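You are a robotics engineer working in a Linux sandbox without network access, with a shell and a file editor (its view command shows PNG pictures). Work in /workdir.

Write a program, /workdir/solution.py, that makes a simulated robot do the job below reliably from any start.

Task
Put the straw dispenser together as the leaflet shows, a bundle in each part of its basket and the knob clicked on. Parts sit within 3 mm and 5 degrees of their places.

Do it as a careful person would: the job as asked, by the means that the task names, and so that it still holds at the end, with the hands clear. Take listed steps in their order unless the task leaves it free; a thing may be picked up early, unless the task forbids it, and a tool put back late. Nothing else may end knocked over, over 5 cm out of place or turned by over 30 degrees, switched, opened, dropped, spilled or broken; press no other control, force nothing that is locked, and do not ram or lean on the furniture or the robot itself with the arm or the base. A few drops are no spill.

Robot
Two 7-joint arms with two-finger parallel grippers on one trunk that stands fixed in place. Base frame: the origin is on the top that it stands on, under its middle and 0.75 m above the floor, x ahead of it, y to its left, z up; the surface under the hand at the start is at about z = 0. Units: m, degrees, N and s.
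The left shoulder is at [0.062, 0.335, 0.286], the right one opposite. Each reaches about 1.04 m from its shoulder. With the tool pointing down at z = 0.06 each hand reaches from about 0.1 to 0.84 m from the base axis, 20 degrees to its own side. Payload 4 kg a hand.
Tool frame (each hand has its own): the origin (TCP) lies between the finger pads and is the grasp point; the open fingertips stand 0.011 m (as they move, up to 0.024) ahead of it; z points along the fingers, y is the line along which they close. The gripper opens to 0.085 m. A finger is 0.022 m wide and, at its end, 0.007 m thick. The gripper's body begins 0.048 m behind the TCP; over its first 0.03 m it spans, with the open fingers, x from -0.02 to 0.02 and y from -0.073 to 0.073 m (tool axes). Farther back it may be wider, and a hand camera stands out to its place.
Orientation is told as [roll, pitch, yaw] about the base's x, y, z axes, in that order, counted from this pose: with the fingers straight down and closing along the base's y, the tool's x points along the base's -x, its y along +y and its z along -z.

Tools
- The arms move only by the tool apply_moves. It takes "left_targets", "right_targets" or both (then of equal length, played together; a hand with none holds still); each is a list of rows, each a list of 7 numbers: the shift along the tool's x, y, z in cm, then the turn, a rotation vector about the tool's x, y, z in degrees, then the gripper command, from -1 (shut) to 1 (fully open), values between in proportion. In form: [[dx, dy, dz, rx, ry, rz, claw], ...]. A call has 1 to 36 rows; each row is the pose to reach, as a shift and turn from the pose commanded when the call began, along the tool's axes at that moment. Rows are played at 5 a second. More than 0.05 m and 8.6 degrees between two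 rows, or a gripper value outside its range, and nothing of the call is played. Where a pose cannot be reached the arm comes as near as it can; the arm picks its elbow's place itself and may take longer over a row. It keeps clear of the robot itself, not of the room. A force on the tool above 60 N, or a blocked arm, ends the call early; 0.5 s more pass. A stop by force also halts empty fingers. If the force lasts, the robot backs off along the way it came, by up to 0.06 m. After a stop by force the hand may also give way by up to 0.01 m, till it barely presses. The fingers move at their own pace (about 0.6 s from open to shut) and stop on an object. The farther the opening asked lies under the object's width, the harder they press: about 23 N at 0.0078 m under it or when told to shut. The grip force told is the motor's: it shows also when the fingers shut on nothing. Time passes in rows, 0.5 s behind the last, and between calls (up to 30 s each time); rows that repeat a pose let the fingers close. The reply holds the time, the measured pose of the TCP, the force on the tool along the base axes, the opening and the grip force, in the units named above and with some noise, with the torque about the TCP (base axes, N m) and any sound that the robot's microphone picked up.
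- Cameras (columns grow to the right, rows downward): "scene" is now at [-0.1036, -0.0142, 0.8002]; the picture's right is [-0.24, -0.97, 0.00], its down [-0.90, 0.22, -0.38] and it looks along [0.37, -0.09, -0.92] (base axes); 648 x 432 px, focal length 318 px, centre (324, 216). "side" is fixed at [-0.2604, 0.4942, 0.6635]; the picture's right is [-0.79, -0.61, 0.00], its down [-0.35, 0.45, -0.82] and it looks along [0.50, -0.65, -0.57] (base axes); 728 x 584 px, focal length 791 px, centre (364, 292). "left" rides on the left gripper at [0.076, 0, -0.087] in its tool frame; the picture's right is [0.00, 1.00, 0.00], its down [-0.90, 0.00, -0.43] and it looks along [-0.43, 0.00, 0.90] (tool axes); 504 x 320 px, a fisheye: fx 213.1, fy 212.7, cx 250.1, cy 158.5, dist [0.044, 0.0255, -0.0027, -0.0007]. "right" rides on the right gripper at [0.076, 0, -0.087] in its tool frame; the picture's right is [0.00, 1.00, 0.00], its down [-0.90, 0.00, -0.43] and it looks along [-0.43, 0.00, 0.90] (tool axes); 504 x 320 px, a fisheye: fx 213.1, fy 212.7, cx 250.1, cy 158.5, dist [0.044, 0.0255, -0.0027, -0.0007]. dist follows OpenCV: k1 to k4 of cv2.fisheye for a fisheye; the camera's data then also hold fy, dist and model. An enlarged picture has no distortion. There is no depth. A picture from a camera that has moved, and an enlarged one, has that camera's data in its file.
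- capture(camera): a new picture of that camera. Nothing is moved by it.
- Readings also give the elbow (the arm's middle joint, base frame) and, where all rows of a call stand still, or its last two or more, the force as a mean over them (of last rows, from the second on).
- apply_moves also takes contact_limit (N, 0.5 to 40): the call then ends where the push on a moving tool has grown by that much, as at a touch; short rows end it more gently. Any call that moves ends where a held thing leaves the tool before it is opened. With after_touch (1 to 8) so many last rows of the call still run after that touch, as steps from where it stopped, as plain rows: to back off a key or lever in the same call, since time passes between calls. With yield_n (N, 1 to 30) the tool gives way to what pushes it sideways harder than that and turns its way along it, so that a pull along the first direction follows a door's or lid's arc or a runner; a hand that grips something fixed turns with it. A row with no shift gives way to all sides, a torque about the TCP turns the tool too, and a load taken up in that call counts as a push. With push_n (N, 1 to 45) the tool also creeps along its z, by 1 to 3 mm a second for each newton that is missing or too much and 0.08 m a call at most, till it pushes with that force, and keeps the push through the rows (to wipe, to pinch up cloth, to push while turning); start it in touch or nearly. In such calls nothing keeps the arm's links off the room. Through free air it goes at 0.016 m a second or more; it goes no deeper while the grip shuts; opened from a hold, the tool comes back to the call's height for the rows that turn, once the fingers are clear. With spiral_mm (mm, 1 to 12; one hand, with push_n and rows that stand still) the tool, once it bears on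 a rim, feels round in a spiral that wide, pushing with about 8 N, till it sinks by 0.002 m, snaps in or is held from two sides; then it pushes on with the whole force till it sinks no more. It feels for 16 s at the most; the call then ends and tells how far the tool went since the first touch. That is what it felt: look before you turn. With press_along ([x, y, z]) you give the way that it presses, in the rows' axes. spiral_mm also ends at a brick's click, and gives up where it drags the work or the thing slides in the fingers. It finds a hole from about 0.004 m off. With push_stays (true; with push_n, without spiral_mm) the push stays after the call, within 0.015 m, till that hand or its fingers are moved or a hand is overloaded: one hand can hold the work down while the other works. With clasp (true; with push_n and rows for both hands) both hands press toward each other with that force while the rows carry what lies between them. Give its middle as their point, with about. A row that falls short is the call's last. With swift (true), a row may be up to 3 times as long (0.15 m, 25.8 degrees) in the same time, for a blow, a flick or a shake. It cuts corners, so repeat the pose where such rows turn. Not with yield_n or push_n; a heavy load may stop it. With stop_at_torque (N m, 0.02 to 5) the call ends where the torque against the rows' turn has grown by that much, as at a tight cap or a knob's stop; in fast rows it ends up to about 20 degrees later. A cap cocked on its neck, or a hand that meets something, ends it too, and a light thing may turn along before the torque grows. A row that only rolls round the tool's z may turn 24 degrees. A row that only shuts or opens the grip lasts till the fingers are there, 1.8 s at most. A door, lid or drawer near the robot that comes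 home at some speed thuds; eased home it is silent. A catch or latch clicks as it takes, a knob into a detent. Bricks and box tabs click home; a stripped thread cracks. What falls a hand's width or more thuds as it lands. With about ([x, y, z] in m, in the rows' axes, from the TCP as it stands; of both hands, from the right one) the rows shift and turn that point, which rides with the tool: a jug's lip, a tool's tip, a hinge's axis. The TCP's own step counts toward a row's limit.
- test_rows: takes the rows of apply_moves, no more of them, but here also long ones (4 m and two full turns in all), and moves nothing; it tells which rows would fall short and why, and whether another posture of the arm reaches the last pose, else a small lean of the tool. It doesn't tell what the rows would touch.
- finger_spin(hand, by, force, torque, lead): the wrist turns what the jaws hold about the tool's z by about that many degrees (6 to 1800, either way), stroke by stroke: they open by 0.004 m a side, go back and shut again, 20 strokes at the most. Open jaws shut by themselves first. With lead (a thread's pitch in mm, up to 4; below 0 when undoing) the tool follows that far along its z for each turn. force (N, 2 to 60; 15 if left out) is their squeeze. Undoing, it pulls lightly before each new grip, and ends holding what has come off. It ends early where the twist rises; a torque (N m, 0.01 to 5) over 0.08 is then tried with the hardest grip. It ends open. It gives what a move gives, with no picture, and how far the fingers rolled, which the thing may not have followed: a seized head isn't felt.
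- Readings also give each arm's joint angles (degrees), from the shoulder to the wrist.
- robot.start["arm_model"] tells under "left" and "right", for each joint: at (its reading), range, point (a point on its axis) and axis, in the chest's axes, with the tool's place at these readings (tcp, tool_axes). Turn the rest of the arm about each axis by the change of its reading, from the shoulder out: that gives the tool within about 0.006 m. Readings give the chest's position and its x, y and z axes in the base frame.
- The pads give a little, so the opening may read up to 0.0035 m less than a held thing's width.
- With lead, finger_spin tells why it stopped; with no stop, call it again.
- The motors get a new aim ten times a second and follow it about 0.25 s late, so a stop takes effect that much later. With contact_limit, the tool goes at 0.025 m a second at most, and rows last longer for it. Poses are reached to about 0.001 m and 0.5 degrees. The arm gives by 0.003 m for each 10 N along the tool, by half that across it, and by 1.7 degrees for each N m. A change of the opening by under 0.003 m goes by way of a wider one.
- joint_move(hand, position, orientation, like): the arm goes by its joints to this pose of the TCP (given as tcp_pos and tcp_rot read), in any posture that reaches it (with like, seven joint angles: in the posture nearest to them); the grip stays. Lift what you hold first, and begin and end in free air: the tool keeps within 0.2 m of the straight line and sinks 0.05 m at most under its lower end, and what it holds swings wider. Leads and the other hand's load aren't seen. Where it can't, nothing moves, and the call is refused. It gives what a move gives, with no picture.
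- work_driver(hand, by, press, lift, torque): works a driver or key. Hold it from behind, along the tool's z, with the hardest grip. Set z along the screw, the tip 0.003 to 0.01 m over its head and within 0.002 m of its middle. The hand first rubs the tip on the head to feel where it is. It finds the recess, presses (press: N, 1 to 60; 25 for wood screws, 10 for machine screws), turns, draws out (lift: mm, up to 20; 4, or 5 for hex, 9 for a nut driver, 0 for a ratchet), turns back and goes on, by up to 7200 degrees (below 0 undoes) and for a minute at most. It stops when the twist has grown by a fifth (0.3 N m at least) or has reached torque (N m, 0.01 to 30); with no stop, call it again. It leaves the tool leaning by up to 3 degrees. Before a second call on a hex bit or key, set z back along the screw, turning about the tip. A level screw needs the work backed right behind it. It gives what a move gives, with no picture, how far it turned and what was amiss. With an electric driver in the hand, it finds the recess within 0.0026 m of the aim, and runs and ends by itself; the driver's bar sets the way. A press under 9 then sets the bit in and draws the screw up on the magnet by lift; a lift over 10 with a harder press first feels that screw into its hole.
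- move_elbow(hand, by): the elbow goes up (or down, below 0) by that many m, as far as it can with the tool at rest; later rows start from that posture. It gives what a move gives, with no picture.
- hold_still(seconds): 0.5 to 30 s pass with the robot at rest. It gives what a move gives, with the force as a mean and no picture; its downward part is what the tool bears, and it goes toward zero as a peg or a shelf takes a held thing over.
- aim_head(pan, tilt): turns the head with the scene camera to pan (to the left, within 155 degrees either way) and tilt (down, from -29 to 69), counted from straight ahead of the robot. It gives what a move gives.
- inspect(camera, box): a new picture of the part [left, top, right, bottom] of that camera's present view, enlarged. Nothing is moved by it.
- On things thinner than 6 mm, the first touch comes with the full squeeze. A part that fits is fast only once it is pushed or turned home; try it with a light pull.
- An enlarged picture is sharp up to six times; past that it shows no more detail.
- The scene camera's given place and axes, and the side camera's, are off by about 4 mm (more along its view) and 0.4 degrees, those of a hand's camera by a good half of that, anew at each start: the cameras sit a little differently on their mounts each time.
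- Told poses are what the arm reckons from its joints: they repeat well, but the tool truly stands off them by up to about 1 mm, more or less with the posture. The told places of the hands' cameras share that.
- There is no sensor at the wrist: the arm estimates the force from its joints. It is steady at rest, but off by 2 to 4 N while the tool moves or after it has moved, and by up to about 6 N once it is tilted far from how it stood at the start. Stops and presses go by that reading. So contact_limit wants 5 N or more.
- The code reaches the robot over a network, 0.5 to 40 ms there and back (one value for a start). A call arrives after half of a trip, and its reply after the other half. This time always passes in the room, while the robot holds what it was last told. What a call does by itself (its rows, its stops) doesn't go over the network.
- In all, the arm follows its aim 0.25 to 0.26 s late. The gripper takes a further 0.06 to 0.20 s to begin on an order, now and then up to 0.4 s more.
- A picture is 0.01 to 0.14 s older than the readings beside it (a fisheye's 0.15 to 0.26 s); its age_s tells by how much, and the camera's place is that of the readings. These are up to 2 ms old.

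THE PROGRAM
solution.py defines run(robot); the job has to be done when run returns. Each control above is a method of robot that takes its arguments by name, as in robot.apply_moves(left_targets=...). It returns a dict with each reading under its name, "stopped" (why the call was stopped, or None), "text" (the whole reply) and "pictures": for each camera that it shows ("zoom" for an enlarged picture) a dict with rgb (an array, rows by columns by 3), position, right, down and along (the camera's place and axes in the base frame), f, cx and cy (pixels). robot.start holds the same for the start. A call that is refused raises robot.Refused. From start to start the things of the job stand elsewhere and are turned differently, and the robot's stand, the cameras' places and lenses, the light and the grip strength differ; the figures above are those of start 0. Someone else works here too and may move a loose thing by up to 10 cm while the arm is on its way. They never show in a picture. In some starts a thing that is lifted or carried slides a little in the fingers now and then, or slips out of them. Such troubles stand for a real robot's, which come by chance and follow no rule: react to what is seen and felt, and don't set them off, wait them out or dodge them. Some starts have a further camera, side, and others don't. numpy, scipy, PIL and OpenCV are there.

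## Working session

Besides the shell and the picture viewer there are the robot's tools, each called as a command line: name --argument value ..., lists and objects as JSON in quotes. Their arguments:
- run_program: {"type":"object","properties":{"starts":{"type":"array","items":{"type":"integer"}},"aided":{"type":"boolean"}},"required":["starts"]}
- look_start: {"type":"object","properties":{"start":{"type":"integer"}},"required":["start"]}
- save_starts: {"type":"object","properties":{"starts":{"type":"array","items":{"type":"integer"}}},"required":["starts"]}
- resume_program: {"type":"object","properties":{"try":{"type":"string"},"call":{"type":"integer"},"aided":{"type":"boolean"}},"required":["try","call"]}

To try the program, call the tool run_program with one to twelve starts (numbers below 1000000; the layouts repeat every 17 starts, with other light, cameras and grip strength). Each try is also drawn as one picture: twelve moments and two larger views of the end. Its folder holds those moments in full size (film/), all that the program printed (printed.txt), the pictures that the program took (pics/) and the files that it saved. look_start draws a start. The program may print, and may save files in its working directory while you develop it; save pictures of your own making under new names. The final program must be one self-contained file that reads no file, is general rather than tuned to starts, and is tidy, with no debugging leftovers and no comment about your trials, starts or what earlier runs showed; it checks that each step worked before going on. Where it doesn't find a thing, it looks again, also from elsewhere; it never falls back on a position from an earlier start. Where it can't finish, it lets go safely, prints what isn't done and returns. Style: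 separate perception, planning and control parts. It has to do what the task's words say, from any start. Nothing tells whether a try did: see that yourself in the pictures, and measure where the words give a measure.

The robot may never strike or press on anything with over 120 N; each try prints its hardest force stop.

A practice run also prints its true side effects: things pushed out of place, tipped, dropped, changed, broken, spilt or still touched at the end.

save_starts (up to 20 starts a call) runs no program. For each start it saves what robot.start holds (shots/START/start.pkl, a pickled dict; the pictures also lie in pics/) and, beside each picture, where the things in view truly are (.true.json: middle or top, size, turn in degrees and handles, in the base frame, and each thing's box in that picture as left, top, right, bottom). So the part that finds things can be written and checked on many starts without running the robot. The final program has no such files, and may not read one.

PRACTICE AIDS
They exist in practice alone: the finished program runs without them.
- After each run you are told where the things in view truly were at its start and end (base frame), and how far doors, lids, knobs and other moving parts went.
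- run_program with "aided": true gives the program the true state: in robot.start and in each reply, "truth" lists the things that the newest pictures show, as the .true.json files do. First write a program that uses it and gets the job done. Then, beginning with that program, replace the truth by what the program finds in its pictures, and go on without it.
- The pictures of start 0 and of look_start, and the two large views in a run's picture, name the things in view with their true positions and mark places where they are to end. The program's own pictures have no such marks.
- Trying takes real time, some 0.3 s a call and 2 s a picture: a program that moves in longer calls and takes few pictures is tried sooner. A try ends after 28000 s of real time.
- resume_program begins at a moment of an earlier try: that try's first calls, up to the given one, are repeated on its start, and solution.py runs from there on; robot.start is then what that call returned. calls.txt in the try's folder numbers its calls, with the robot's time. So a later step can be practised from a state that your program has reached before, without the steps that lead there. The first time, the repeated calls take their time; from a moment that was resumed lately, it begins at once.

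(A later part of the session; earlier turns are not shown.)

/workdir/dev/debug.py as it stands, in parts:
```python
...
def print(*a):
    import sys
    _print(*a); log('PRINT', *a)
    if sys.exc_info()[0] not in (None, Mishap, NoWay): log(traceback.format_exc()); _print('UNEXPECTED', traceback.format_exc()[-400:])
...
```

run_program --starts '[8501,8503,8505,8508,8509,8511,8515,8517,8524,8529]'

```text
start 8501: the program ran to its end; ended at 507 s after 343 calls; force stops 0; side effects: none; picture: runs/036_start8501/film.png
truly, at the start (base frame, m): dispenser foot middle [0.302, -0.241, 0.011], turned 129.0 degrees; clear straw jar middle [0.245, 0.013, 0.067], turned -99.0 degrees; lift basket middle [0.238, -0.107, 0.076], turned 49.0 degrees; straw bundle middle [0.358, 0.165, 0.059], turned -90.0 degrees; straw bundle middle [0.358, 0.113, 0.059], turned -90.0 degrees; straw bundle middle [0.358, 0.061, 0.059], turned -90.0 degrees; domed lid middle [0.108, 0.146, 0.011], turned -166.0 degrees; lift knob middle [0.447, 0.155, 0.012], turned -149.0 degrees; standing paper napkin middle [0.349, -0.44, 0.09], its own corners [[0.348, -0.408, 0.04], [0.353, -0.472, 0.04], [0.355, -0.482, 0.138], [0.342, -0.398, 0.138]], 8% lying open; straw dispenser leaflet middle [0.521, -0.13, 0.133], turned -91.0 degrees; salt shaker middle [0.57, -0.4, 0.044], turned -90.0 degrees; full napkin box middle [0.35, -0.44, 0.035], turned -82.0 degrees; boxed napkin stack middle [0.35, -0.44, 0.022]; pepper shaker middle [0.58, -0.47, 0.044], turned -90.0 degrees; full napkin box base middle [0.35, -0.44, 0.007], turned -82.0 degrees; napkin box middle [0.646, 0.261, 0.03], turned -97.0 degrees
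truly, at the end (base frame, m): dispenser foot middle [0.302, -0.241, 0.011], turned 129.0 degrees; clear straw jar middle [0.301, -0.241, 0.067], turned -98.0 degrees; lift basket middle [0.301, -0.241, 0.088], turned 49.0 degrees; straw bundle middle [0.304, -0.229, 0.066], turned -92.0 degrees; straw bundle middle [0.311, -0.249, 0.066], turned -103.0 degrees; straw bundle middle [0.288, -0.245, 0.066], turned -150.0 degrees; domed lid middle [0.301, -0.241, 0.131], turned 134.0 degrees; lift knob middle [0.301, -0.241, 0.164], turned 166.0 degrees; standing paper napkin middle [0.349, -0.44, 0.09], its own corners [[0.348, -0.408, 0.04], [0.353, -0.472, 0.04], [0.355, -0.482, 0.138], [0.342, -0.398, 0.138]], 8% lying open; napkin wrapper middle [0.288, 0.538, 0.019]; napkin stack middle [0.285, 0.546, 0.017]; full napkin box middle [0.35, -0.44, 0.035], turned -82.0 degrees; boxed napkin stack middle [0.35, -0.44, 0.022]; open paper napkin middle [0.34, -0.68, 0.001], its own corners [[0.243, -0.568, 0.0], [0.228, -0.777, 0.0], [0.437, -0.792, 0.0], [0.452, -0.583, 0.0]], 100% lying open; full napkin box base middle [0.35, -0.44, 0.007], turned -82.0 degrees; spray bottle trigger middle [0.602, -0.795, 0.225], turned to -0.0 degrees (shut 0.0, open 20.0)
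truly, parts that move: spray bottle trigger turns from 0 (shut) to 20 (open) degrees: -0 at the start, -0 to -0 on the way, -0 at the end
The dispenser is together.

start 8503: the program ran to its end; ended at 704 s after 436 calls; force stops 0; side effects: none; picture: runs/036_start8503/film.png
truly, at the start (base frame, m): dispenser foot middle [0.36, -0.186, 0.011], turned 122.0 degrees; clear straw jar middle [0.285, 0.369, 0.059], turned 18.0 degrees; lift basket middle [0.159, 0.271, 0.076], turned 97.0 degrees; straw bundle middle [0.378, 0.261, 0.059], turned -90.0 degrees; straw bundle middle [0.378, 0.209, 0.059], turned -90.0 degrees; straw bundle middle [0.377, 0.157, 0.059], turned -90.0 degrees; domed lid middle [0.089, 0.051, 0.011], turned -93.0 degrees; lift knob middle [0.435, 0.052, 0.012], turned 98.0 degrees; straw dispenser leaflet middle [0.555, 0.021, 0.133], turned -90.0 degrees; straw board middle [0.329, 0.161, 0.02], turned -90.0 degrees; napkin box middle [0.631, 0.343, 0.03], turned -110.0 degrees; napkin box base middle [0.484, 0.404, 0.007], turned -104.0 degrees; standing paper napkin middle [0.349, -0.34, 0.09], its own corners [[0.348, -0.308, 0.04], [0.353, -0.372, 0.04], [0.355, -0.382, 0.138], [0.342, -0.298, 0.138]], 8% lying open; salt shaker middle [0.57, -0.3, 0.044], turned -90.0 degrees; full napkin box middle [0.35, -0.34, 0.035], turned -82.0 degrees; boxed napkin stack middle [0.35, -0.34, 0.022]
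truly, at the end (base frame, m): dispenser foot middle [0.36, -0.186, 0.011], turned 122.0 degrees; clear straw jar middle [0.361, -0.186, 0.067], turned -55.0 degrees; lift basket middle [0.361, -0.186, 0.088], turned 20.0 degrees; straw bundle middle [0.37, -0.176, 0.066], turned -136.0 degrees; straw bundle middle [0.366, -0.198, 0.066], turned -114.0 degrees; straw bundle middle [0.348, -0.183, 0.066], turned -180.0 degrees; domed lid middle [0.361, -0.186, 0.131], turned -153.0 degrees; lift knob middle [0.361, -0.186, 0.164], turned 22.0 degrees; standing paper napkin middle [0.349, -0.34, 0.09], its own corners [[0.348, -0.308, 0.04], [0.353, -0.372, 0.04], [0.355, -0.382, 0.138], [0.342, -0.298, 0.138]], 8% lying open; napkin wrapper middle [0.288, 0.638, 0.019]; open paper napkin middle [0.34, -0.58, 0.001], its own corners [[0.243, -0.468, 0.0], [0.228, -0.677, 0.0], [0.437, -0.692, 0.0], [0.452, -0.483, 0.0]], 100% lying open; spray bottle trigger middle [0.603, -0.694, 0.225], turned to -0.0 degrees (shut 0.0, open 20.0); napkin stack middle [0.285, 0.646, 0.017]; full napkin box middle [0.35, -0.34, 0.035], turned -82.0 degrees
truly, parts that move: spray bottle trigger turns from 0 (shut) to 20 (open) degrees: -0 at the start, -0 to -0 on the way, -0 at the end
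bundle 3: the bundle 3 slipped out of the fingers.
The dispenser is together.

start 8505: the program ran to its end; ended at 559 s after 369 calls; force stops 0; side effects: none; picture: runs/036_start8505/film.png
truly, at the start (base frame, m): dispenser foot middle [0.261, -0.241, 0.011], turned -179.0 degrees; clear straw jar middle [0.229, 0.353, 0.059], turned -127.0 degrees; lift basket middle [0.301, -0.101, 0.076], turned -170.0 degrees; straw bundle middle [0.308, 0.215, 0.059], turned -90.0 degrees; straw bundle middle [0.308, 0.163, 0.059], turned -90.0 degrees; straw bundle middle [0.308, 0.111, 0.059], turned -90.0 degrees; domed lid middle [0.404, 0.249, 0.011], turned 104.0 degrees; lift knob middle [0.179, -0.053, 0.012], turned -82.0 degrees; salt shaker middle [0.52, -0.35, 0.044], turned -90.0 degrees; pepper shaker middle [0.53, -0.42, 0.044], turned -90.0 degrees; standing paper napkin middle [0.299, -0.39, 0.09], its own corners [[0.298, -0.358, 0.04], [0.303, -0.422, 0.04], [0.305, -0.432, 0.138], [0.292, -0.348, 0.138]], 8% lying open; straw dispenser leaflet middle [0.491, -0.044, 0.133], turned -91.0 degrees; full napkin box middle [0.3, -0.39, 0.035], turned -82.0 degrees; boxed napkin stack middle [0.3, -0.39, 0.022]; sponge middle [0.51, -0.56, 0.016]; full napkin box base middle [0.3, -0.39, 0.007], turned -82.0 degrees
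truly, at the end (base frame, m): dispenser foot middle [0.261, -0.241, 0.011], turned -179.0 degrees; clear straw jar middle [0.26, -0.241, 0.067], turned -112.0 degrees; lift basket middle [0.261, -0.241, 0.088], turned 175.0 degrees; straw bundle middle [0.271, -0.249, 0.066], turned 165.0 degrees; straw bundle middle [0.248, -0.247, 0.066], turned -44.0 degrees; straw bundle middle [0.263, -0.228, 0.066], turned -75.0 degrees; domed lid middle [0.26, -0.24, 0.131], turned 75.0 degrees; lift knob middle [0.261, -0.241, 0.164], turned -82.0 degrees; standing paper napkin middle [0.299, -0.39, 0.09], its own corners [[0.298, -0.358, 0.04], [0.303, -0.422, 0.04], [0.305, -0.432, 0.138], [0.292, -0.348, 0.138]], 8% lying open; spray bottle trigger middle [0.552, -0.745, 0.225], turned to -0.0 degrees (shut 0.0, open 20.0); napkin wrapper middle [0.238, 0.588, 0.019]; napkin stack middle [0.235, 0.596, 0.017]; open paper napkin middle [0.29, -0.63, 0.001], its own corners [[0.193, -0.518, 0.0], [0.178, -0.727, 0.0], [0.387, -0.742, 0.0], [0.402, -0.533, 0.0]], 100% lying open; full napkin box middle [0.3, -0.39, 0.035], turned -82.0 degrees; boxed napkin stack middle [0.3, -0.39, 0.022]; napkin box base middle [0.428, 0.383, 0.007], turned -118.0 degrees
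truly, parts that move: spray bottle trigger turns from 0 (shut) to 20 (open) degrees: -0 at the start, -0 to -0 on the way, -0 at the end
The dispenser is together.

start 8508: the program ran to its end; ended at 529 s after 352 calls; force stops 0; side effects: none; picture: runs/036_start8508/film.png
truly, at the start (base frame, m): dispenser foot middle [0.268, -0.188, 0.011], turned -93.0 degrees; clear straw jar middle [0.267, -0.07, 0.059], turned -155.0 degrees; lift basket middle [0.134, 0.1, 0.076], turned 56.0 degrees; straw bundle middle [0.358, 0.265, 0.059], turned -90.0 degrees; straw bundle middle [0.358, 0.213, 0.059], turned -90.0 degrees; straw bundle middle [0.358, 0.161, 0.059], turned -90.0 degrees; domed lid middle [0.237, 0.266, 0.019], turned 155.0 degrees; lift knob middle [0.185, -0.096, 0.012], turned -133.0 degrees; straw dispenser leaflet middle [0.534, -0.005, 0.133], turned -86.0 degrees; straw board middle [0.31, 0.165, 0.02], turned -90.0 degrees; standing paper napkin middle [0.349, -0.34, 0.09], its own corners [[0.348, -0.308, 0.04], [0.353, -0.372, 0.04], [0.355, -0.382, 0.138], [0.342, -0.298, 0.138]], 8% lying open; napkin box base middle [0.465, 0.384, 0.007], turned -83.0 degrees; salt shaker middle [0.57, -0.3, 0.044], turned -90.0 degrees; full napkin box middle [0.35, -0.34, 0.035], turned -82.0 degrees; boxed napkin stack middle [0.35, -0.34, 0.022]; full napkin box base middle [0.35, -0.34, 0.007], turned -82.0 degrees
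truly, at the end (base frame, m): dispenser foot middle [0.268, -0.188, 0.011], turned -93.0 degrees; clear straw jar middle [0.268, -0.188, 0.067], turned -154.0 degrees; lift basket middle [0.268, -0.188, 0.088], turned 11.0 degrees; straw bundle middle [0.271, -0.2, 0.066], turned -75.0 degrees; straw bundle middle [0.255, -0.182, 0.066], turned -90.0 degrees; straw bundle middle [0.278, -0.179, 0.066], turned -120.0 degrees; domed lid middle [0.268, -0.188, 0.131], turned 124.0 degrees; lift knob middle [0.268, -0.188, 0.164], turned -118.0 degrees; standing paper napkin middle [0.349, -0.34, 0.09], its own corners [[0.348, -0.308, 0.04], [0.353, -0.372, 0.04], [0.355, -0.382, 0.138], [0.342, -0.298, 0.138]], 8% lying open; napkin wrapper middle [0.288, 0.638, 0.019]; open paper napkin middle [0.34, -0.58, 0.001], its own corners [[0.243, -0.468, 0.0], [0.228, -0.677, 0.0], [0.437, -0.692, 0.0], [0.452, -0.483, 0.0]], 100% lying open; spray bottle trigger middle [0.603, -0.694, 0.225], turned to -0.0 degrees (shut 0.0, open 20.0); napkin stack middle [0.285, 0.646, 0.017]; full napkin box middle [0.35, -0.34, 0.035], turned -82.0 degrees
truly, parts that move: spray bottle trigger turns from 0 (shut) to 20 (open) degrees: -0 at the start, -0 to -0 on the way, -0 at the end
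The dispenser is together.

start 8509: the program ran to its end; ended at 530 s after 346 calls; force stops 0; side effects: none; picture: runs/036_start8509/film.png
truly, at the start (base frame, m): dispenser foot middle [0.308, -0.121, 0.011], turned 92.0 degrees; clear straw jar middle [0.282, 0.242, 0.067], turned 44.0 degrees; lift basket middle [0.336, 0.353, 0.076], turned -109.0 degrees; straw bundle middle [0.358, 0.265, 0.059], turned -90.0 degrees; straw bundle middle [0.358, 0.213, 0.059], turned -90.0 degrees; straw bundle middle [0.358, 0.161, 0.059], turned -90.0 degrees; domed lid middle [0.356, -0.019, 0.011], turned -2.0 degrees; lift knob middle [0.214, -0.121, 0.012], turned 158.0 degrees; napkin box base middle [0.498, 0.389, 0.007], turned -97.0 degrees; straw board middle [0.31, 0.165, 0.02], turned -90.0 degrees; straw dispenser leaflet middle [0.532, 0.029, 0.133], turned -86.0 degrees; napkin box middle [0.651, 0.347, 0.03], turned -103.0 degrees; standing paper napkin middle [0.349, -0.34, 0.09], its own corners [[0.348, -0.308, 0.04], [0.353, -0.372, 0.04], [0.355, -0.382, 0.138], [0.342, -0.298, 0.138]], 8% lying open; full napkin box middle [0.35, -0.34, 0.035], turned -82.0 degrees; boxed napkin stack middle [0.35, -0.34, 0.022]; salt shaker middle [0.57, -0.3, 0.044], turned -90.0 degrees
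truly, at the end (base frame, m): dispenser foot middle [0.308, -0.121, 0.011], turned 92.0 degrees; clear straw jar middle [0.308, -0.121, 0.067], turned 14.0 degrees; lift basket middle [0.307, -0.121, 0.088], turned -169.0 degrees; straw bundle middle [0.304, -0.109, 0.066], turned -74.0 degrees; straw bundle middle [0.321, -0.124, 0.066], turned -96.0 degrees; straw bundle middle [0.299, -0.13, 0.066], turned -87.0 degrees; domed lid middle [0.308, -0.121, 0.131], turned -2.0 degrees; lift knob middle [0.307, -0.121, 0.164], turned 174.0 degrees; standing paper napkin middle [0.349, -0.34, 0.09], its own corners [[0.348, -0.308, 0.04], [0.353, -0.372, 0.04], [0.355, -0.382, 0.138], [0.342, -0.298, 0.138]], 8% lying open; napkin wrapper middle [0.288, 0.638, 0.019]; open paper napkin middle [0.34, -0.58, 0.001], its own corners [[0.243, -0.468, 0.0], [0.228, -0.677, 0.0], [0.437, -0.692, 0.0], [0.452, -0.483, 0.0]], 100% lying open; spray bottle trigger middle [0.603, -0.694, 0.225], turned to -0.0 degrees (shut 0.0, open 20.0); napkin stack middle [0.285, 0.646, 0.017]; full napkin box middle [0.35, -0.34, 0.035], turned -82.0 degrees
truly, parts that move: spray bottle trigger turns from 0 (shut) to 20 (open) degrees: -0 at the start, -0 to -0 on the way, -0 at the end
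The dispenser is together.

start 8511: the program ran to its end; ended at 580 s after 365 calls; force stops 0; side effects: none; picture: runs/036_start8511/film.png
truly, at the start (base frame, m): dispenser foot middle [0.207, -0.29, 0.011], turned -174.0 degrees; clear straw jar middle [0.075, 0.108, 0.059], turned 114.0 degrees; lift basket middle [0.099, -0.157, 0.076], turned 83.0 degrees; straw bundle middle [0.308, 0.165, 0.059], turned -90.0 degrees; straw bundle middle [0.308, 0.113, 0.059], turned -90.0 degrees; straw bundle middle [0.308, 0.061, 0.059], turned -90.0 degrees; domed lid middle [0.328, -0.129, 0.011], turned -57.0 degrees; lift knob middle [0.246, 0.057, 0.02], turned -23.0 degrees; spray bottle middle [0.54, -0.76, 0.135], turned 110.0 degrees; straw dispenser leaflet middle [0.5, -0.1, 0.133], turned -90.0 degrees; sponge middle [0.51, -0.61, 0.016]; standing paper napkin middle [0.299, -0.44, 0.09], its own corners [[0.298, -0.408, 0.04], [0.303, -0.472, 0.04], [0.305, -0.482, 0.138], [0.292, -0.398, 0.138]], 8% lying open; pepper shaker middle [0.53, -0.47, 0.044], turned -90.0 degrees; open paper napkin middle [0.29, -0.68, 0.001], its own corners [[0.193, -0.568, 0.0], [0.178, -0.777, 0.0], [0.387, -0.792, 0.0], [0.402, -0.583, 0.0]], 100% lying open; straw board middle [0.26, 0.065, 0.02], turned -90.0 degrees; full napkin box middle [0.3, -0.44, 0.035], turned -82.0 degrees
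truly, at the end (base frame, m): dispenser foot middle [0.207, -0.29, 0.011], turned -174.0 degrees; clear straw jar middle [0.208, -0.29, 0.067], turned -170.0 degrees; lift basket middle [0.208, -0.291, 0.088], turned 128.0 degrees; straw bundle middle [0.196, -0.287, 0.066], turned 0.0 degrees; straw bundle middle [0.219, -0.283, 0.066], turned -122.0 degrees; straw bundle middle [0.21, -0.305, 0.066], turned 178.0 degrees; domed lid middle [0.208, -0.291, 0.131], turned -26.0 degrees; lift knob middle [0.209, -0.291, 0.164], turned -38.0 degrees; standing paper napkin middle [0.299, -0.44, 0.09], its own corners [[0.298, -0.408, 0.04], [0.303, -0.472, 0.04], [0.305, -0.482, 0.138], [0.292, -0.398, 0.138]], 8% lying open; full napkin box middle [0.3, -0.44, 0.035], turned -82.0 degrees; napkin wrapper middle [0.238, 0.538, 0.019]; napkin stack middle [0.235, 0.546, 0.017]; boxed napkin stack middle [0.3, -0.44, 0.022]; spray bottle trigger middle [0.553, -0.794, 0.225], turned to -0.0 degrees (shut 0.0, open 20.0); open paper napkin middle [0.29, -0.68, 0.001], its own corners [[0.193, -0.568, 0.0], [0.178, -0.777, 0.0], [0.387, -0.792, 0.0], [0.402, -0.583, 0.0]], 100% lying open; full napkin box base middle [0.3, -0.44, 0.007], turned -82.0 degrees
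truly, parts that move: spray bottle trigger turns from 0 (shut) to 20 (open) degrees: -0 at the start, -0 to -0 on the way, -0 at the end
The dispenser is together.

start 8515: the program ran to its end; ended at 534 s after 341 calls; force stops 0; side effects: none; picture: runs/036_start8515/film.png
truly, at the start (base frame, m): dispenser foot middle [0.241, -0.272, 0.011], turned 142.0 degrees; clear straw jar middle [0.159, -0.119, 0.059], turned -3.0 degrees; lift basket middle [0.306, 0.228, 0.079], turned -91.0 degrees; straw bundle middle [0.3, 0.163, 0.059], turned -95.0 degrees; straw bundle middle [0.295, 0.111, 0.059], turned -95.0 degrees; straw bundle middle [0.29, 0.06, 0.059], turned -95.0 degrees; domed lid middle [0.19, -0.029, 0.019], turned 119.0 degrees; lift knob middle [0.335, -0.138, 0.012], turned 145.0 degrees; straw dispenser leaflet middle [0.513, -0.101, 0.133], turned -93.0 degrees; salt shaker middle [0.52, -0.4, 0.044], turned -90.0 degrees; standing paper napkin middle [0.299, -0.44, 0.09], its own corners [[0.298, -0.408, 0.04], [0.303, -0.472, 0.04], [0.305, -0.482, 0.138], [0.292, -0.398, 0.138]], 8% lying open; straw board middle [0.243, 0.068, 0.02], turned -95.0 degrees; pepper shaker middle [0.53, -0.47, 0.044], turned -90.0 degrees; napkin box middle [0.557, 0.29, 0.03], turned -104.0 degrees; full napkin box middle [0.3, -0.44, 0.035], turned -82.0 degrees; napkin box base middle [0.404, 0.333, 0.007], turned -97.0 degrees
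truly, at the end (base frame, m): dispenser foot middle [0.241, -0.272, 0.011], turned 142.0 degrees; clear straw jar middle [0.241, -0.273, 0.067], turned -2.0 degrees; lift basket middle [0.242, -0.273, 0.088], turned -175.0 degrees; straw bundle middle [0.232, -0.281, 0.066], turned -93.0 degrees; straw bundle middle [0.253, -0.279, 0.066], turned -160.0 degrees; straw bundle middle [0.242, -0.26, 0.066], turned -42.0 degrees; domed lid middle [0.242, -0.273, 0.131], turned 120.0 degrees; lift knob middle [0.242, -0.273, 0.164], turned 130.0 degrees; standing paper napkin middle [0.299, -0.44, 0.09], its own corners [[0.298, -0.408, 0.04], [0.303, -0.472, 0.04], [0.305, -0.482, 0.138], [0.292, -0.398, 0.138]], 8% lying open; full napkin box middle [0.3, -0.44, 0.035], turned -82.0 degrees; napkin wrapper middle [0.238, 0.538, 0.019]; napkin stack middle [0.235, 0.546, 0.017]; boxed napkin stack middle [0.3, -0.44, 0.022]; spray bottle trigger middle [0.552, -0.795, 0.225], turned to -0.0 degrees (shut 0.0, open 20.0); open paper napkin middle [0.29, -0.68, 0.001], its own corners [[0.193, -0.568, 0.0], [0.178, -0.777, 0.0], [0.387, -0.792, 0.0], [0.402, -0.583, 0.0]], 100% lying open; full napkin box base middle [0.3, -0.44, 0.007], turned -82.0 degrees
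truly, parts that move: spray bottle trigger turns from 0 (shut) to 20 (open) degrees: -0 at the start, -0 to -0 on the way, -0 at the end
The dispenser is together.

start 8517: the program ran to its end; ended at 934 s after 582 calls; force stops 0; side effects: none; picture: runs/036_start8517/film.png
truly, at the start (base frame, m): dispenser foot middle [0.325, -0.219, 0.011], turned -103.0 degrees; clear straw jar middle [0.389, -0.147, 0.028], turned -176.0 degrees; lift basket middle [0.149, 0.186, 0.076], turned 108.0 degrees; straw bundle middle [0.358, 0.165, 0.059], turned -90.0 degrees; straw bundle middle [0.358, 0.113, 0.059], turned -90.0 degrees; straw bundle middle [0.358, 0.061, 0.059], turned -90.0 degrees; domed lid middle [0.121, -0.032, 0.011], turned 64.0 degrees; lift knob middle [0.252, 0.029, 0.02], turned -2.0 degrees; standing paper napkin middle [0.349, -0.44, 0.09], its own corners [[0.348, -0.408, 0.04], [0.353, -0.472, 0.04], [0.355, -0.482, 0.138], [0.342, -0.398, 0.138]], 8% lying open; straw dispenser leaflet middle [0.52, -0.108, 0.133], turned -87.0 degrees; salt shaker middle [0.57, -0.4, 0.044], turned -90.0 degrees; full napkin box middle [0.35, -0.44, 0.035], turned -82.0 degrees; straw board middle [0.31, 0.065, 0.02], turned -90.0 degrees; boxed napkin stack middle [0.35, -0.44, 0.022]; pepper shaker middle [0.58, -0.47, 0.044], turned -90.0 degrees; napkin box base middle [0.492, 0.262, 0.007], turned -90.0 degrees
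truly, at the end (base frame, m): dispenser foot middle [0.325, -0.219, 0.011], turned -103.0 degrees; clear straw jar middle [0.324, -0.219, 0.067], turned 56.0 degrees; lift basket middle [0.324, -0.219, 0.088], turned 46.0 degrees; straw bundle middle [0.333, -0.228, 0.066], turned -104.0 degrees; straw bundle middle [0.328, -0.208, 0.066], turned -91.0 degrees; straw bundle middle [0.31, -0.222, 0.066], turned -45.0 degrees; domed lid middle [0.324, -0.219, 0.131], turned 25.0 degrees; lift knob middle [0.324, -0.219, 0.164], turned -50.0 degrees; standing paper napkin middle [0.349, -0.44, 0.09], its own corners [[0.348, -0.408, 0.04], [0.353, -0.472, 0.04], [0.355, -0.482, 0.138], [0.342, -0.398, 0.138]], 8% lying open; napkin wrapper middle [0.288, 0.538, 0.019]; napkin stack middle [0.285, 0.546, 0.017]; full napkin box middle [0.35, -0.44, 0.035], turned -82.0 degrees; boxed napkin stack middle [0.35, -0.44, 0.022]; open paper napkin middle [0.34, -0.68, 0.001], its own corners [[0.243, -0.568, 0.0], [0.228, -0.777, 0.0], [0.437, -0.792, 0.0], [0.452, -0.583, 0.0]], 100% lying open; full napkin box base middle [0.35, -0.44, 0.007], turned -82.0 degrees; spray bottle trigger middle [0.602, -0.795, 0.225], turned to -0.0 degrees (shut 0.0, open 20.0)
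truly, parts that move: spray bottle trigger turns from 0 (shut) to 20 (open) degrees: -0 at the start, -0 to -0 on the way, -0 at the end
jar: the jar slipped out of the fingers.
jar: the jar slipped out of the fingers.
lid: it has been moved.
The dispenser is together.

start 8524: the program ran to its end; ended at 518 s after 356 calls; force stops 0; side effects: none; picture: runs/036_start8524/film.png
truly, at the start (base frame, m): dispenser foot middle [0.29, -0.215, 0.011], turned -160.0 degrees; clear straw jar middle [0.301, 0.287, 0.063], turned -7.0 degrees; lift basket middle [0.291, -0.093, 0.076], turned 0.0 degrees; straw bundle middle [0.307, 0.22, 0.059], turned -95.0 degrees; straw bundle middle [0.302, 0.169, 0.059], turned -95.0 degrees; straw bundle middle [0.298, 0.117, 0.059], turned -95.0 degrees; domed lid middle [0.214, 0.196, 0.019], turned 7.0 degrees; lift knob middle [0.365, 0.197, 0.012], turned 90.0 degrees; straw dispenser leaflet middle [0.502, -0.024, 0.133], turned -90.0 degrees; standing paper napkin middle [0.299, -0.39, 0.09], its own corners [[0.298, -0.358, 0.04], [0.303, -0.422, 0.04], [0.305, -0.432, 0.138], [0.292, -0.348, 0.138]], 8% lying open; salt shaker middle [0.52, -0.35, 0.044], turned -90.0 degrees; straw board middle [0.25, 0.125, 0.02], turned -95.0 degrees; full napkin box middle [0.3, -0.39, 0.035], turned -82.0 degrees; napkin box middle [0.591, 0.293, 0.03], turned -115.0 degrees; napkin box base middle [0.45, 0.366, 0.007], turned -108.0 degrees; boxed napkin stack middle [0.3, -0.39, 0.022]
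truly, at the end (base frame, m): dispenser foot middle [0.29, -0.215, 0.011], turned -160.0 degrees; clear straw jar middle [0.29, -0.215, 0.067], turned -92.0 degrees; lift basket middle [0.29, -0.215, 0.088], turned 1.0 degrees; straw bundle middle [0.3, -0.208, 0.066], turned -98.0 degrees; straw bundle middle [0.291, -0.227, 0.066], turned 22.0 degrees; straw bundle middle [0.279, -0.208, 0.066], turned -157.0 degrees; domed lid middle [0.289, -0.215, 0.131], turned -39.0 degrees; lift knob middle [0.29, -0.215, 0.164], turned 72.0 degrees; standing paper napkin middle [0.299, -0.39, 0.09], its own corners [[0.298, -0.358, 0.04], [0.303, -0.422, 0.04], [0.305, -0.432, 0.138], [0.292, -0.348, 0.138]], 8% lying open; spray bottle trigger middle [0.553, -0.744, 0.225], turned to -0.0 degrees (shut 0.0, open 20.0); napkin wrapper middle [0.238, 0.588, 0.019]; napkin stack middle [0.235, 0.596, 0.017]; open paper napkin middle [0.29, -0.63, 0.001], its own corners [[0.193, -0.518, 0.0], [0.178, -0.727, 0.0], [0.387, -0.742, 0.0], [0.402, -0.533, 0.0]], 100% lying open; full napkin box middle [0.3, -0.39, 0.035], turned -82.0 degrees; boxed napkin stack middle [0.3, -0.39, 0.022]; spray bottle middle [0.54, -0.71, 0.135], turned 110.0 degrees
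truly, parts that move: spray bottle trigger turns from 0 (shut) to 20 (open) degrees: -0 at the start, -0 to -0 on the way, -0 at the end
The dispenser is together.

start 8529: the program ran to its end; ended at 526 s after 344 calls; force stops 0; side effects: none; picture: runs/036_start8529/film.png
truly, at the start (base frame, m): dispenser foot middle [0.207, -0.071, 0.011], turned 176.0 degrees; clear straw jar middle [0.334, -0.091, 0.059], turned -25.0 degrees; lift basket middle [0.071, 0.086, 0.076], turned -128.0 degrees; straw bundle middle [0.376, 0.262, 0.059], turned -93.0 degrees; straw bundle middle [0.374, 0.21, 0.059], turned -93.0 degrees; straw bundle middle [0.371, 0.158, 0.059], turned -93.0 degrees; domed lid middle [0.373, 0.042, 0.019], turned 6.0 degrees; lift knob middle [0.205, 0.058, 0.013], turned 26.0 degrees; straw dispenser leaflet middle [0.541, 0.033, 0.133], turned -88.0 degrees; salt shaker middle [0.57, -0.3, 0.044], turned -90.0 degrees; straw board middle [0.324, 0.164, 0.02], turned -93.0 degrees; standing paper napkin middle [0.349, -0.34, 0.09], its own corners [[0.348, -0.308, 0.04], [0.353, -0.372, 0.04], [0.355, -0.382, 0.138], [0.342, -0.298, 0.138]], 8% lying open; pepper shaker middle [0.58, -0.37, 0.044], turned -90.0 degrees; napkin box base middle [0.489, 0.404, 0.007], turned -98.0 degrees; full napkin box middle [0.35, -0.34, 0.035], turned -82.0 degrees; boxed napkin stack middle [0.35, -0.34, 0.022]
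truly, at the end (base frame, m): dispenser foot middle [0.207, -0.071, 0.011], turned 176.0 degrees; clear straw jar middle [0.207, -0.071, 0.067], turned -41.0 degrees; lift basket middle [0.207, -0.07, 0.088], turned -158.0 degrees; straw bundle middle [0.201, -0.083, 0.066], turned -134.0 degrees; straw bundle middle [0.219, -0.073, 0.066], turned -85.0 degrees; straw bundle middle [0.203, -0.059, 0.066], turned -55.0 degrees; domed lid middle [0.207, -0.07, 0.131], turned 21.0 degrees; lift knob middle [0.207, -0.07, 0.164], turned 135.0 degrees; standing paper napkin middle [0.349, -0.34, 0.09], its own corners [[0.348, -0.308, 0.04], [0.353, -0.372, 0.04], [0.355, -0.382, 0.138], [0.342, -0.298, 0.138]], 8% lying open; napkin wrapper middle [0.288, 0.638, 0.019]; open paper napkin middle [0.34, -0.58, 0.001], its own corners [[0.243, -0.468, 0.0], [0.228, -0.677, 0.0], [0.437, -0.692, 0.0], [0.452, -0.483, 0.0]], 100% lying open; spray bottle trigger middle [0.602, -0.695, 0.225], turned to -0.0 degrees (shut 0.0, open 20.0); napkin stack middle [0.285, 0.646, 0.017]; full napkin box middle [0.35, -0.34, 0.035], turned -82.0 degrees
truly, parts that move: spray bottle trigger turns from 0 (shut) to 20 (open) degrees: -0 at the start, -0 to -0 on the way, -0 at the end
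The dispenser is together.
```

```bash
cd /workdir && ls runs/036_start8517 && cat runs/036_start8517/printed.txt && cat runs/036_start8503/printed.txt && python3 - <<'E'
import numpy as np
rows={
8501:([.302,-.241],[[.301,-.241],[.301,-.241],[.301,-.241],[.301,-.241]],[[.304,-.229],[.311,-.249],[.288,-.245]]),
8503:([.36,-.186],[[.361,-.186]]*4,[[.37,-.176],[.366,-.198],[.348,-.183]]),
8505:([.261,-.241],[[.26,-.241],[.261,-.241],[.26,-.24],[.261,-.241]],[[.271,-.249],[.248,-.247],[.263,-.228]]),
8508:([.268,-.188],[[.268,-.188]]*4,[[.271,-.2],[.255,-.182],[.278,-.179]]),
8509:([.308,-.121],[[.308,-.121],[.307,-.121],[.308,-.121],[.307,-.121]],[[.304,-.109],[.321,-.124],[.299,-.13]]),
8511:([.207,-.29],[[.208,-.29],[.208,-.291],[.208,-.291],[.209,-.291]],[[.196,-.287],[.219,-.283],[.21,-.305]]),
8515:([.241,-.272],[[.241,-.273],[.242,-.273],[.242,-.273],[.242,-.273]],[[.232,-.281],[.253,-.279],[.242,-.26]]),
8517:([.325,-.219],[[.324,-.219]]*4,[[.333,-.228],[.328,-.208],[.31,-.222]]),
8524:([.29,-.215],[[.29,-.215],[.29,-.215],[.289,-.215],[.29,-.215]],[[.3,-.208],[.291,-.227],[.279,-.208]]),
8529:([.207,-.071],[[.207,-.071],[.207,-.07],[.207,-.07],[.207,-.07]],[[.201,-.083],[.219,-.073],[.203,-.059]]),
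}
for s,(f,p,b) in rows.items():
    f=np.array(f);p=np.array(p);b=np.array(b)-p[1]
    a=np.sort(np.degrees(np.arctan2(b[:,1],b[:,0]))%360)
    print(s,'max off mm %.1f'%(1e3*np.linalg.norm(p-f,axis=1).max()),'bundle r',np.round(1e3*np.linalg.norm(b,axis=1),1),'gaps',np.round(np.diff(np.r_[a,a[0]+360])))
E
for d in runs/035_start* runs/036_start*; do echo "$d: $(grep -ci -E 'thud' $d/calls.txt) thud-lines; $(tr '\n' '|' < $d/printed.txt)"; done; head -5 runs/036_start8517/calls.txt
```

```text
calls.txt
film
film.png
pics
printed.txt
solution.py
jar: the jar slipped out of the fingers.
jar: the jar slipped out of the fingers.
lid: it has been moved.
The dispenser is together.
bundle 3: the bundle 3 slipped out of the fingers.
The dispenser is together.
8501 max off mm 1.0 bundle r [12.4 12.8 13.6] gaps [121. 124. 115.]
8503 max off mm 1.0 bundle r [13.5 13.  13.3] gaps [119. 126. 115.]
8505 max off mm 1.4 bundle r [12.8 14.3 13.2] gaps [124. 117. 120.]
8508 max off mm 0.0 bundle r [12.4 14.3 13.5] gaps [113. 129. 118.]
8509 max off mm 1.0 bundle r [12.4 14.3 12. ] gaps [124. 120. 116.]
8511 max off mm 2.2 bundle r [12.6 13.6 14.1] gaps [126. 117. 118.]
8515 max off mm 1.4 bundle r [12.8 12.5 13. ] gaps [129. 113. 119.]
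8517 max off mm 1.0 bundle r [12.7 11.7 14.3] gaps [122. 123. 115.]
8524 max off mm 1.0 bundle r [12.2 12.  13. ] gaps [113. 127. 120.]
8529 max off mm 1.0 bundle r [14.3 12.4 11.7] gaps [135. 101. 124.]
runs/035_start6800: 0 thud-lines; The dispenser is together.|
runs/035_start6802: 0 thud-lines; The dispenser is together.|
runs/035_start6804: 0 thud-lines; The dispenser is together.|
runs/035_start6806: 0 thud-lines; The dispenser is together.|
runs/035_start6807: 0 thud-lines; The dispenser is together.|
runs/035_start6810: 0 thud-lines; The dispenser is together.|
runs/035_start6812: 0 thud-lines; The dispenser is together.|
runs/035_start6813: 0 thud-lines; The dispenser is together.|
runs/035_start6814: 0 thud-lines; The dispenser is together.|
runs/035_start6816: 0 thud-lines; jar: the jar slipped out of the fingers.|The dispenser is together.|
runs/036_start8501: 0 thud-lines; The dispenser is together.|
runs/036_start8503: 0 thud-lines; bundle 3: the bundle 3 slipped out of the fingers.|The dispenser is together.|
runs/036_start8505: 0 thud-lines; The dispenser is together.|
runs/036_start8508: 0 thud-lines; The dispenser is together.|
runs/036_start8509: 0 thud-lines; The dispenser is together.|
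runs/036_start8511: 0 thud-lines; The dispenser is together.|
runs/036_start8515: 0 thud-lines; The dispenser is together.|
runs/036_start8517: 0 thud-lines; jar: the jar slipped out of the fingers.|jar: the jar slipped out of the fingers.|lid: it has been moved.|The dispenser is together.|
runs/036_start8524: 0 thud-lines; The dispenser is together.|
runs/036_start8529: 0 thud-lines; The dispenser is together.|
1 1.2 s apply_moves
2 4.2 s joint_move
3 5.3 s apply_moves
4 10.0 s joint_move
5 11.0 s aim_head
```

View /workdir/runs/036_start8517/film.png

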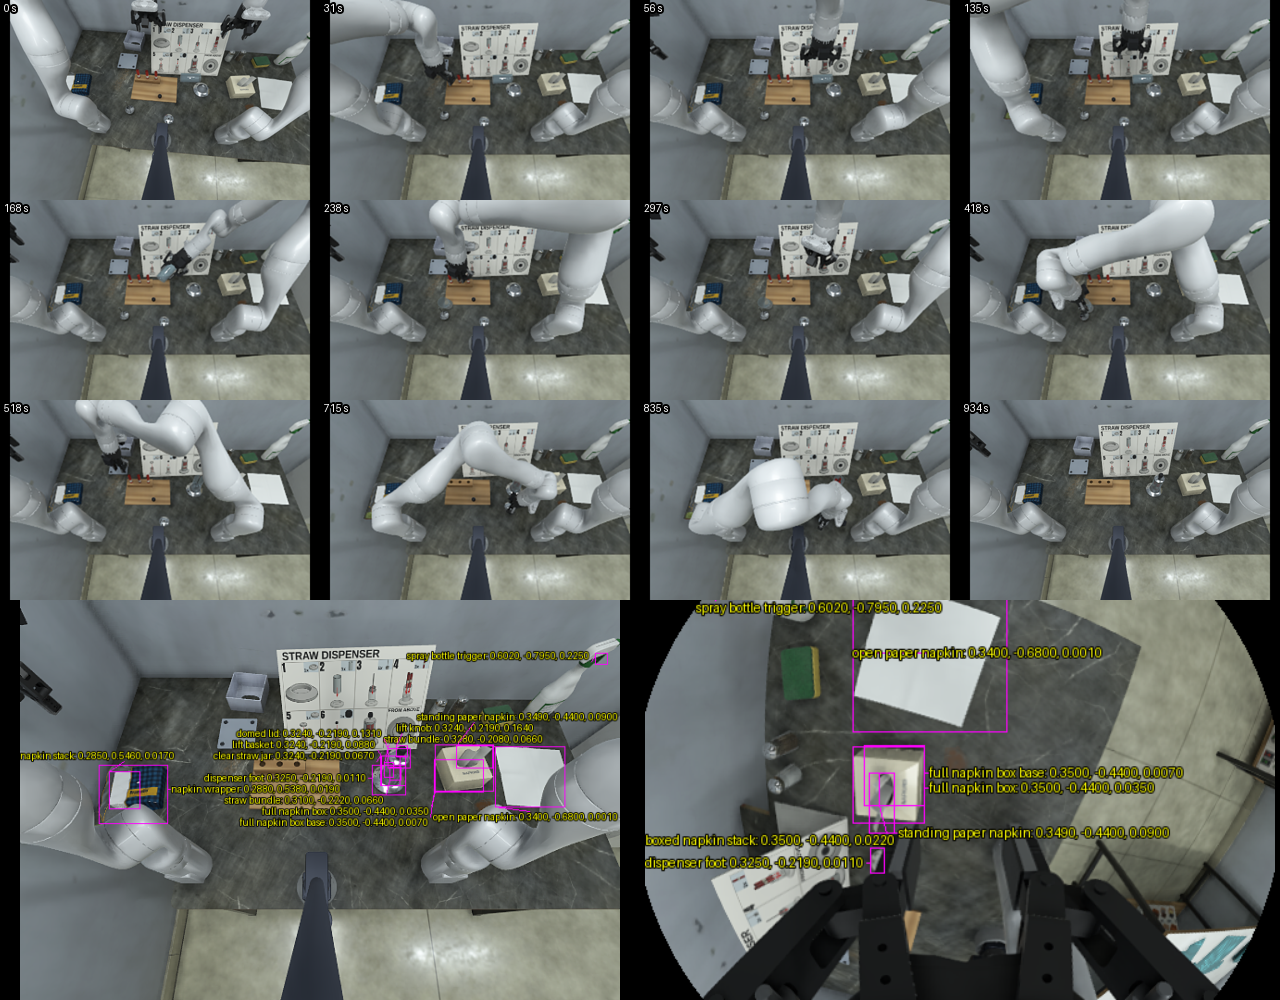

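View /workdir/runs/036_start8503/film.png

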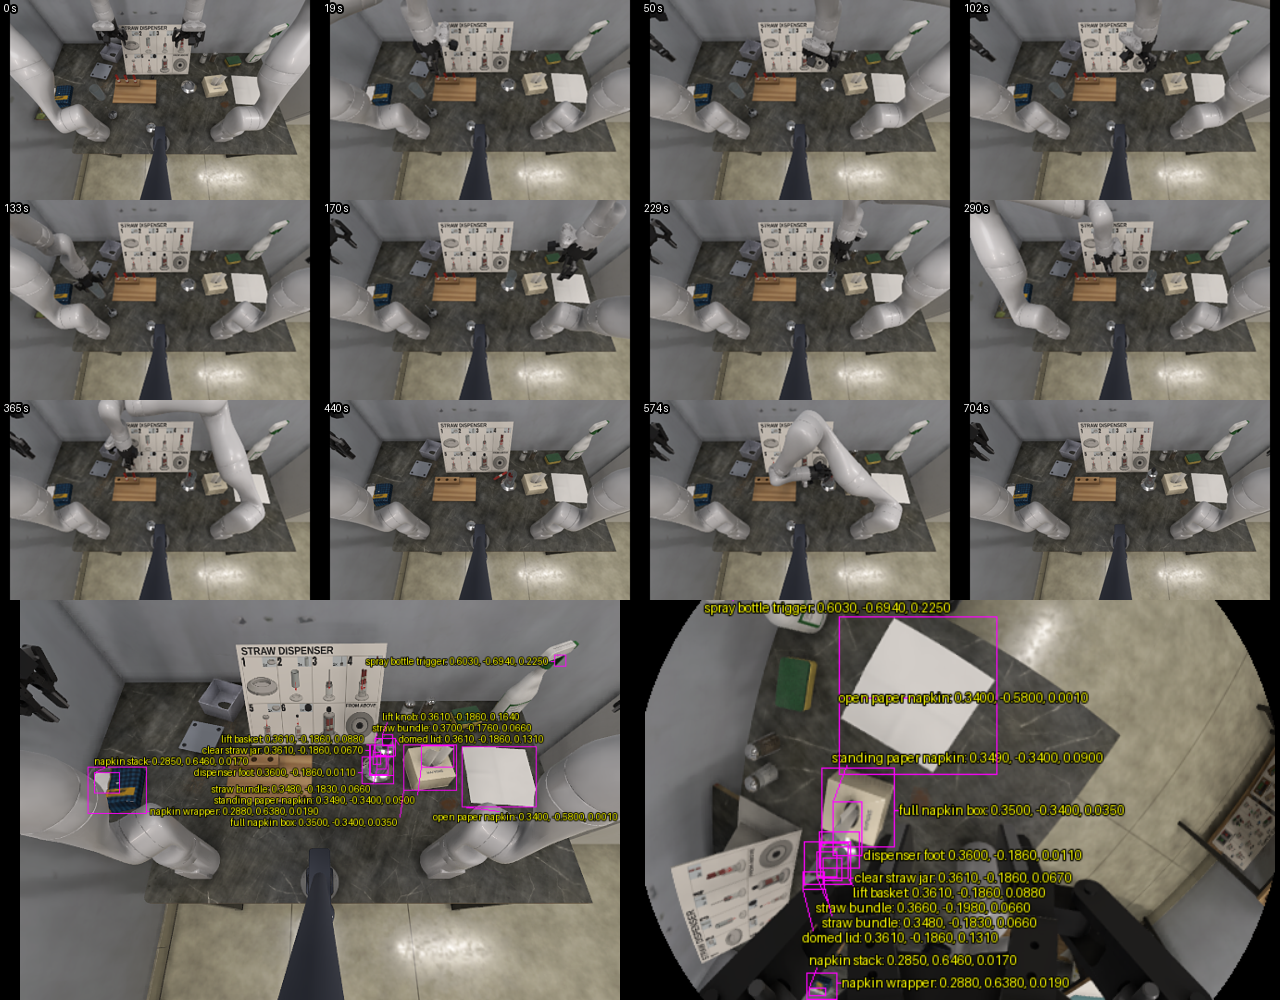

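```bash
cd /workdir && cmp solution.py runs/036_start8517/solution.py && echo "same as the tried file" && python3 -m py_compile solution.py && echo compiles; grep -n -E '^(import|from) ' solution.py; echo '--- suspicious words:'; grep -n -i -E 'truth|aided|debug|pickle|imwrite|imread|\bopen\(|\.save\(|np\.load|trial|earlier run|todo|fixme|start [0-9]|layout' solution.py; echo '--- prints:'; grep -n 'print(' solution.py; echo '--- head:'; sed -n 1,40p solution.py; echo '--- sections:'; grep -n -E '^# [-=]{3,}|^# (PERCEPTION|PLANNING|CONTROL|THE JOB)' -i solution.py; tail -60 solution.py
```

```text
same as the tried file
compiles
8:import copy
9:import heapq
10:from collections import namedtuple
11:from contextlib import suppress
12:from dataclasses import dataclass, field
13:from functools import cached_property, lru_cache, partial
14:from itertools import dropwhile, groupby, islice, product
16:import cv2
17:import numpy as np
18:from scipy import ndimage
19:from scipy.optimize import least_squares
20:from scipy.spatial.transform import Rotation
--- suspicious words:
764:    trials = grid(across, across, [0, 0.017, 0.034], np.arange(0, 60, 10.0))
765:    start = trials[np.argmax(score(trials, 0.5 * MM))]
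790:    trials = ((guess, shifts, (), 1.0), (guess, shifts, turns, 0.93), (moved, shifts, turns, 0.85))
792:        trials = ((guess, 0.7 * MM * view.across(shape.middle(guess)), turns, 1.0), (moved, shifts, turns, 0.8))
793:    results = [(*fit(shape, [view], *trial, blur=1.2 * MM, finest=shape.detail), trust) for *trial, trust in trials]
1459:    def open(self, opening):
1664:                arm.open(max(arm.opening, min(arm.width + 0.015, 0.085)))
1902:        arm.open(0.0)
1943:        arm.open(part.opening)
2008:        arm.open(0.0)
--- prints:
1585:                print(f'{part.name}: {trouble}.')
1590:        print(f'Not done: {undone}.' if undone else 'The dispenser is together.')
1671:                print(f'While withdrawing: {trouble}.')
--- head:
"""Puts the straw dispenser together: jar into foot, basket into jar, three bundles, lid, knob.

The file has four parts. PERCEPTION fits models of the parts to the edges in pictures and maps what
else stands about. PLANNING picks hands, grasps and free paths. CONTROL drives the arms and cameras.
THE JOB strings these together, checks each step and repeats it where it did not work.
Lengths are in metres and angles in degrees, unless a name says otherwise.
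"""
import copy
import heapq
from collections import namedtuple
from contextlib import suppress
from dataclasses import dataclass, field
from functools import cached_property, lru_cache, partial
from itertools import dropwhile, groupby, islice, product

import cv2
import numpy as np
from scipy import ndimage
from scipy.optimize import least_squares
from scipy.spatial.transform import Rotation

MM = 0.001
UP = np.array([0.0, 0.0, 1.0])
HANDS = ('left', 'right')

Place = namedtuple('Place', 'base axis')    # of a part: the middle of its underside, and its own "up"
Pose = namedtuple('Pose', 'point axes')     # of a tool: the TCP, and its x, y and z as columns


def unit(v):
    return v / np.maximum(np.linalg.norm(v, axis=-1, keepdims=True), 1e-12)


def turn(rotation_vector):
    return Rotation.from_rotvec(rotation_vector, degrees=True).as_matrix()


def angle_between(a, b):
    return np.degrees(np.arccos(np.clip(np.dot(a, b), -1.0, 1.0)))

--- sections:
63:# =====================================================================================================
64:# PERCEPTION
65:# =====================================================================================================
189:# ---- The counter top: it calibrates the cameras, and shows where there is room ------------------------
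275:# ---- The parts: solids of revolution, fitted to the edges in pictures ---------------------------------
435:# ---- Finding things ------------------------------------------------------------------------------------
798:# =====================================================================================================
799:# PLANNING
800:# =====================================================================================================
903:# ---- The hand and the arm -------------------------------------------------------------------------------
1014:# ---- What stands in the way -------------------------------------------------------------------------------
1122:# ---- Grasps, deliveries, viewpoints and routes ----------------------------------------------------------------
1358:# =====================================================================================================
1359:# CONTROL
1360:# =====================================================================================================
1546:# =====================================================================================================
1547:# THE JOB
1548:# =====================================================================================================

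    def bring_over(self, arm):
        """Carries the held part to just above the dispenser. Returns its seat and the tool's pose there."""
        part = arm.part
        if self.sighted_by != arm.hand:
            self.take_aim(arm, part)
        for attempt in range(3):
            self.see_held(arm)
            ways = self.planner.insertions(arm.hand, part, arm.held, self.seats(part), arm.pose)
            pose = self.approach(arm, ways, partial(self.planner.hover_pose, part, arm.held), 'put it in')
            if self.dispenser_is_there(arm) or attempt == 2:
                return min(self.seats(part), key=partial(apart, in_room(pose, arm.held).base)), pose
            self.take_aim(arm, part)

    @staticmethod
    def push_home(arm, part, pose):
        """Lowers the part to its seat by touch. Returns whether it got there and, for the knob, clicked."""
        def short_by():
            return arm.pose.point[2] - pose.point[2]

        if part.shape is BUNDLE:
            return not arm.feel(pose, 6, 2.5 * MM) or short_by() < 3 * MM
        clicks, beyond = arm.clicks, shifted(pose, -8 * MM * UP)
        touched = arm.feel(beyond, 6)
        if part.shape is not KNOB:
            return touched and -6 * MM < short_by() < 3 * MM
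        if touched and arm.clicks == clicks and short_by() < 6 * MM:
            arm.feel(beyond, CLICK_FORCE, MM)
        return arm.clicks > clicks

    def press(self, arm, part):
        """Presses with shut fingers on a knob that has come onto the rod by itself."""
        arm.open(0.0)
        top = self.room.foot.base + (part.seat + part.shape.height) * UP
        pose = arm.reach.pose(top + tips_ahead(0.0) * UP, -UP, float(np.clip(arm.twist, -90, 90)))
        self.travel(arm, backed_off(pose, 0.03))
        arm.feel(backed_off(pose, -8 * MM), CLICK_FORCE, MM)
        arm.move(backed_off(pose, 0.03), 0.012)

    def check(self, arm, part, least):
        """Looks whether a part sits in its place, with at least this likeness."""
        shape, seat = part.shape, upright(self.room.foot.base + part.seat * UP)
        if shape is BUNDLE:
            raised = self.read_basket(self.sight_dispenser(arm))
            part.seated = 3 - len(self.empty) > sum(other.seated for other in self.parts if other.shape is BUNDLE)
            if raised:
                part.place, self.surveyed = raised[0], False
        else:
            views = [self.look(arm, shape, seat, slopes) for slopes in (ASIDE, ABOVE)]
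            place, score = pin_down(shape, (), views, seat)
            in_place = np.linalg.norm(place.base - seat.base) < 4 * MM and angle_between(place.axis, UP) < 4
            part.seated = score > least and in_place
            if part.seated and shape is not KNOB:
                self.take_aim(arm, self.parts[self.parts.index(part) + 1])
        self.move_dispenser(self.room.foot.base)
        return part.seated


def run(robot):
    Job(robot).run()
```

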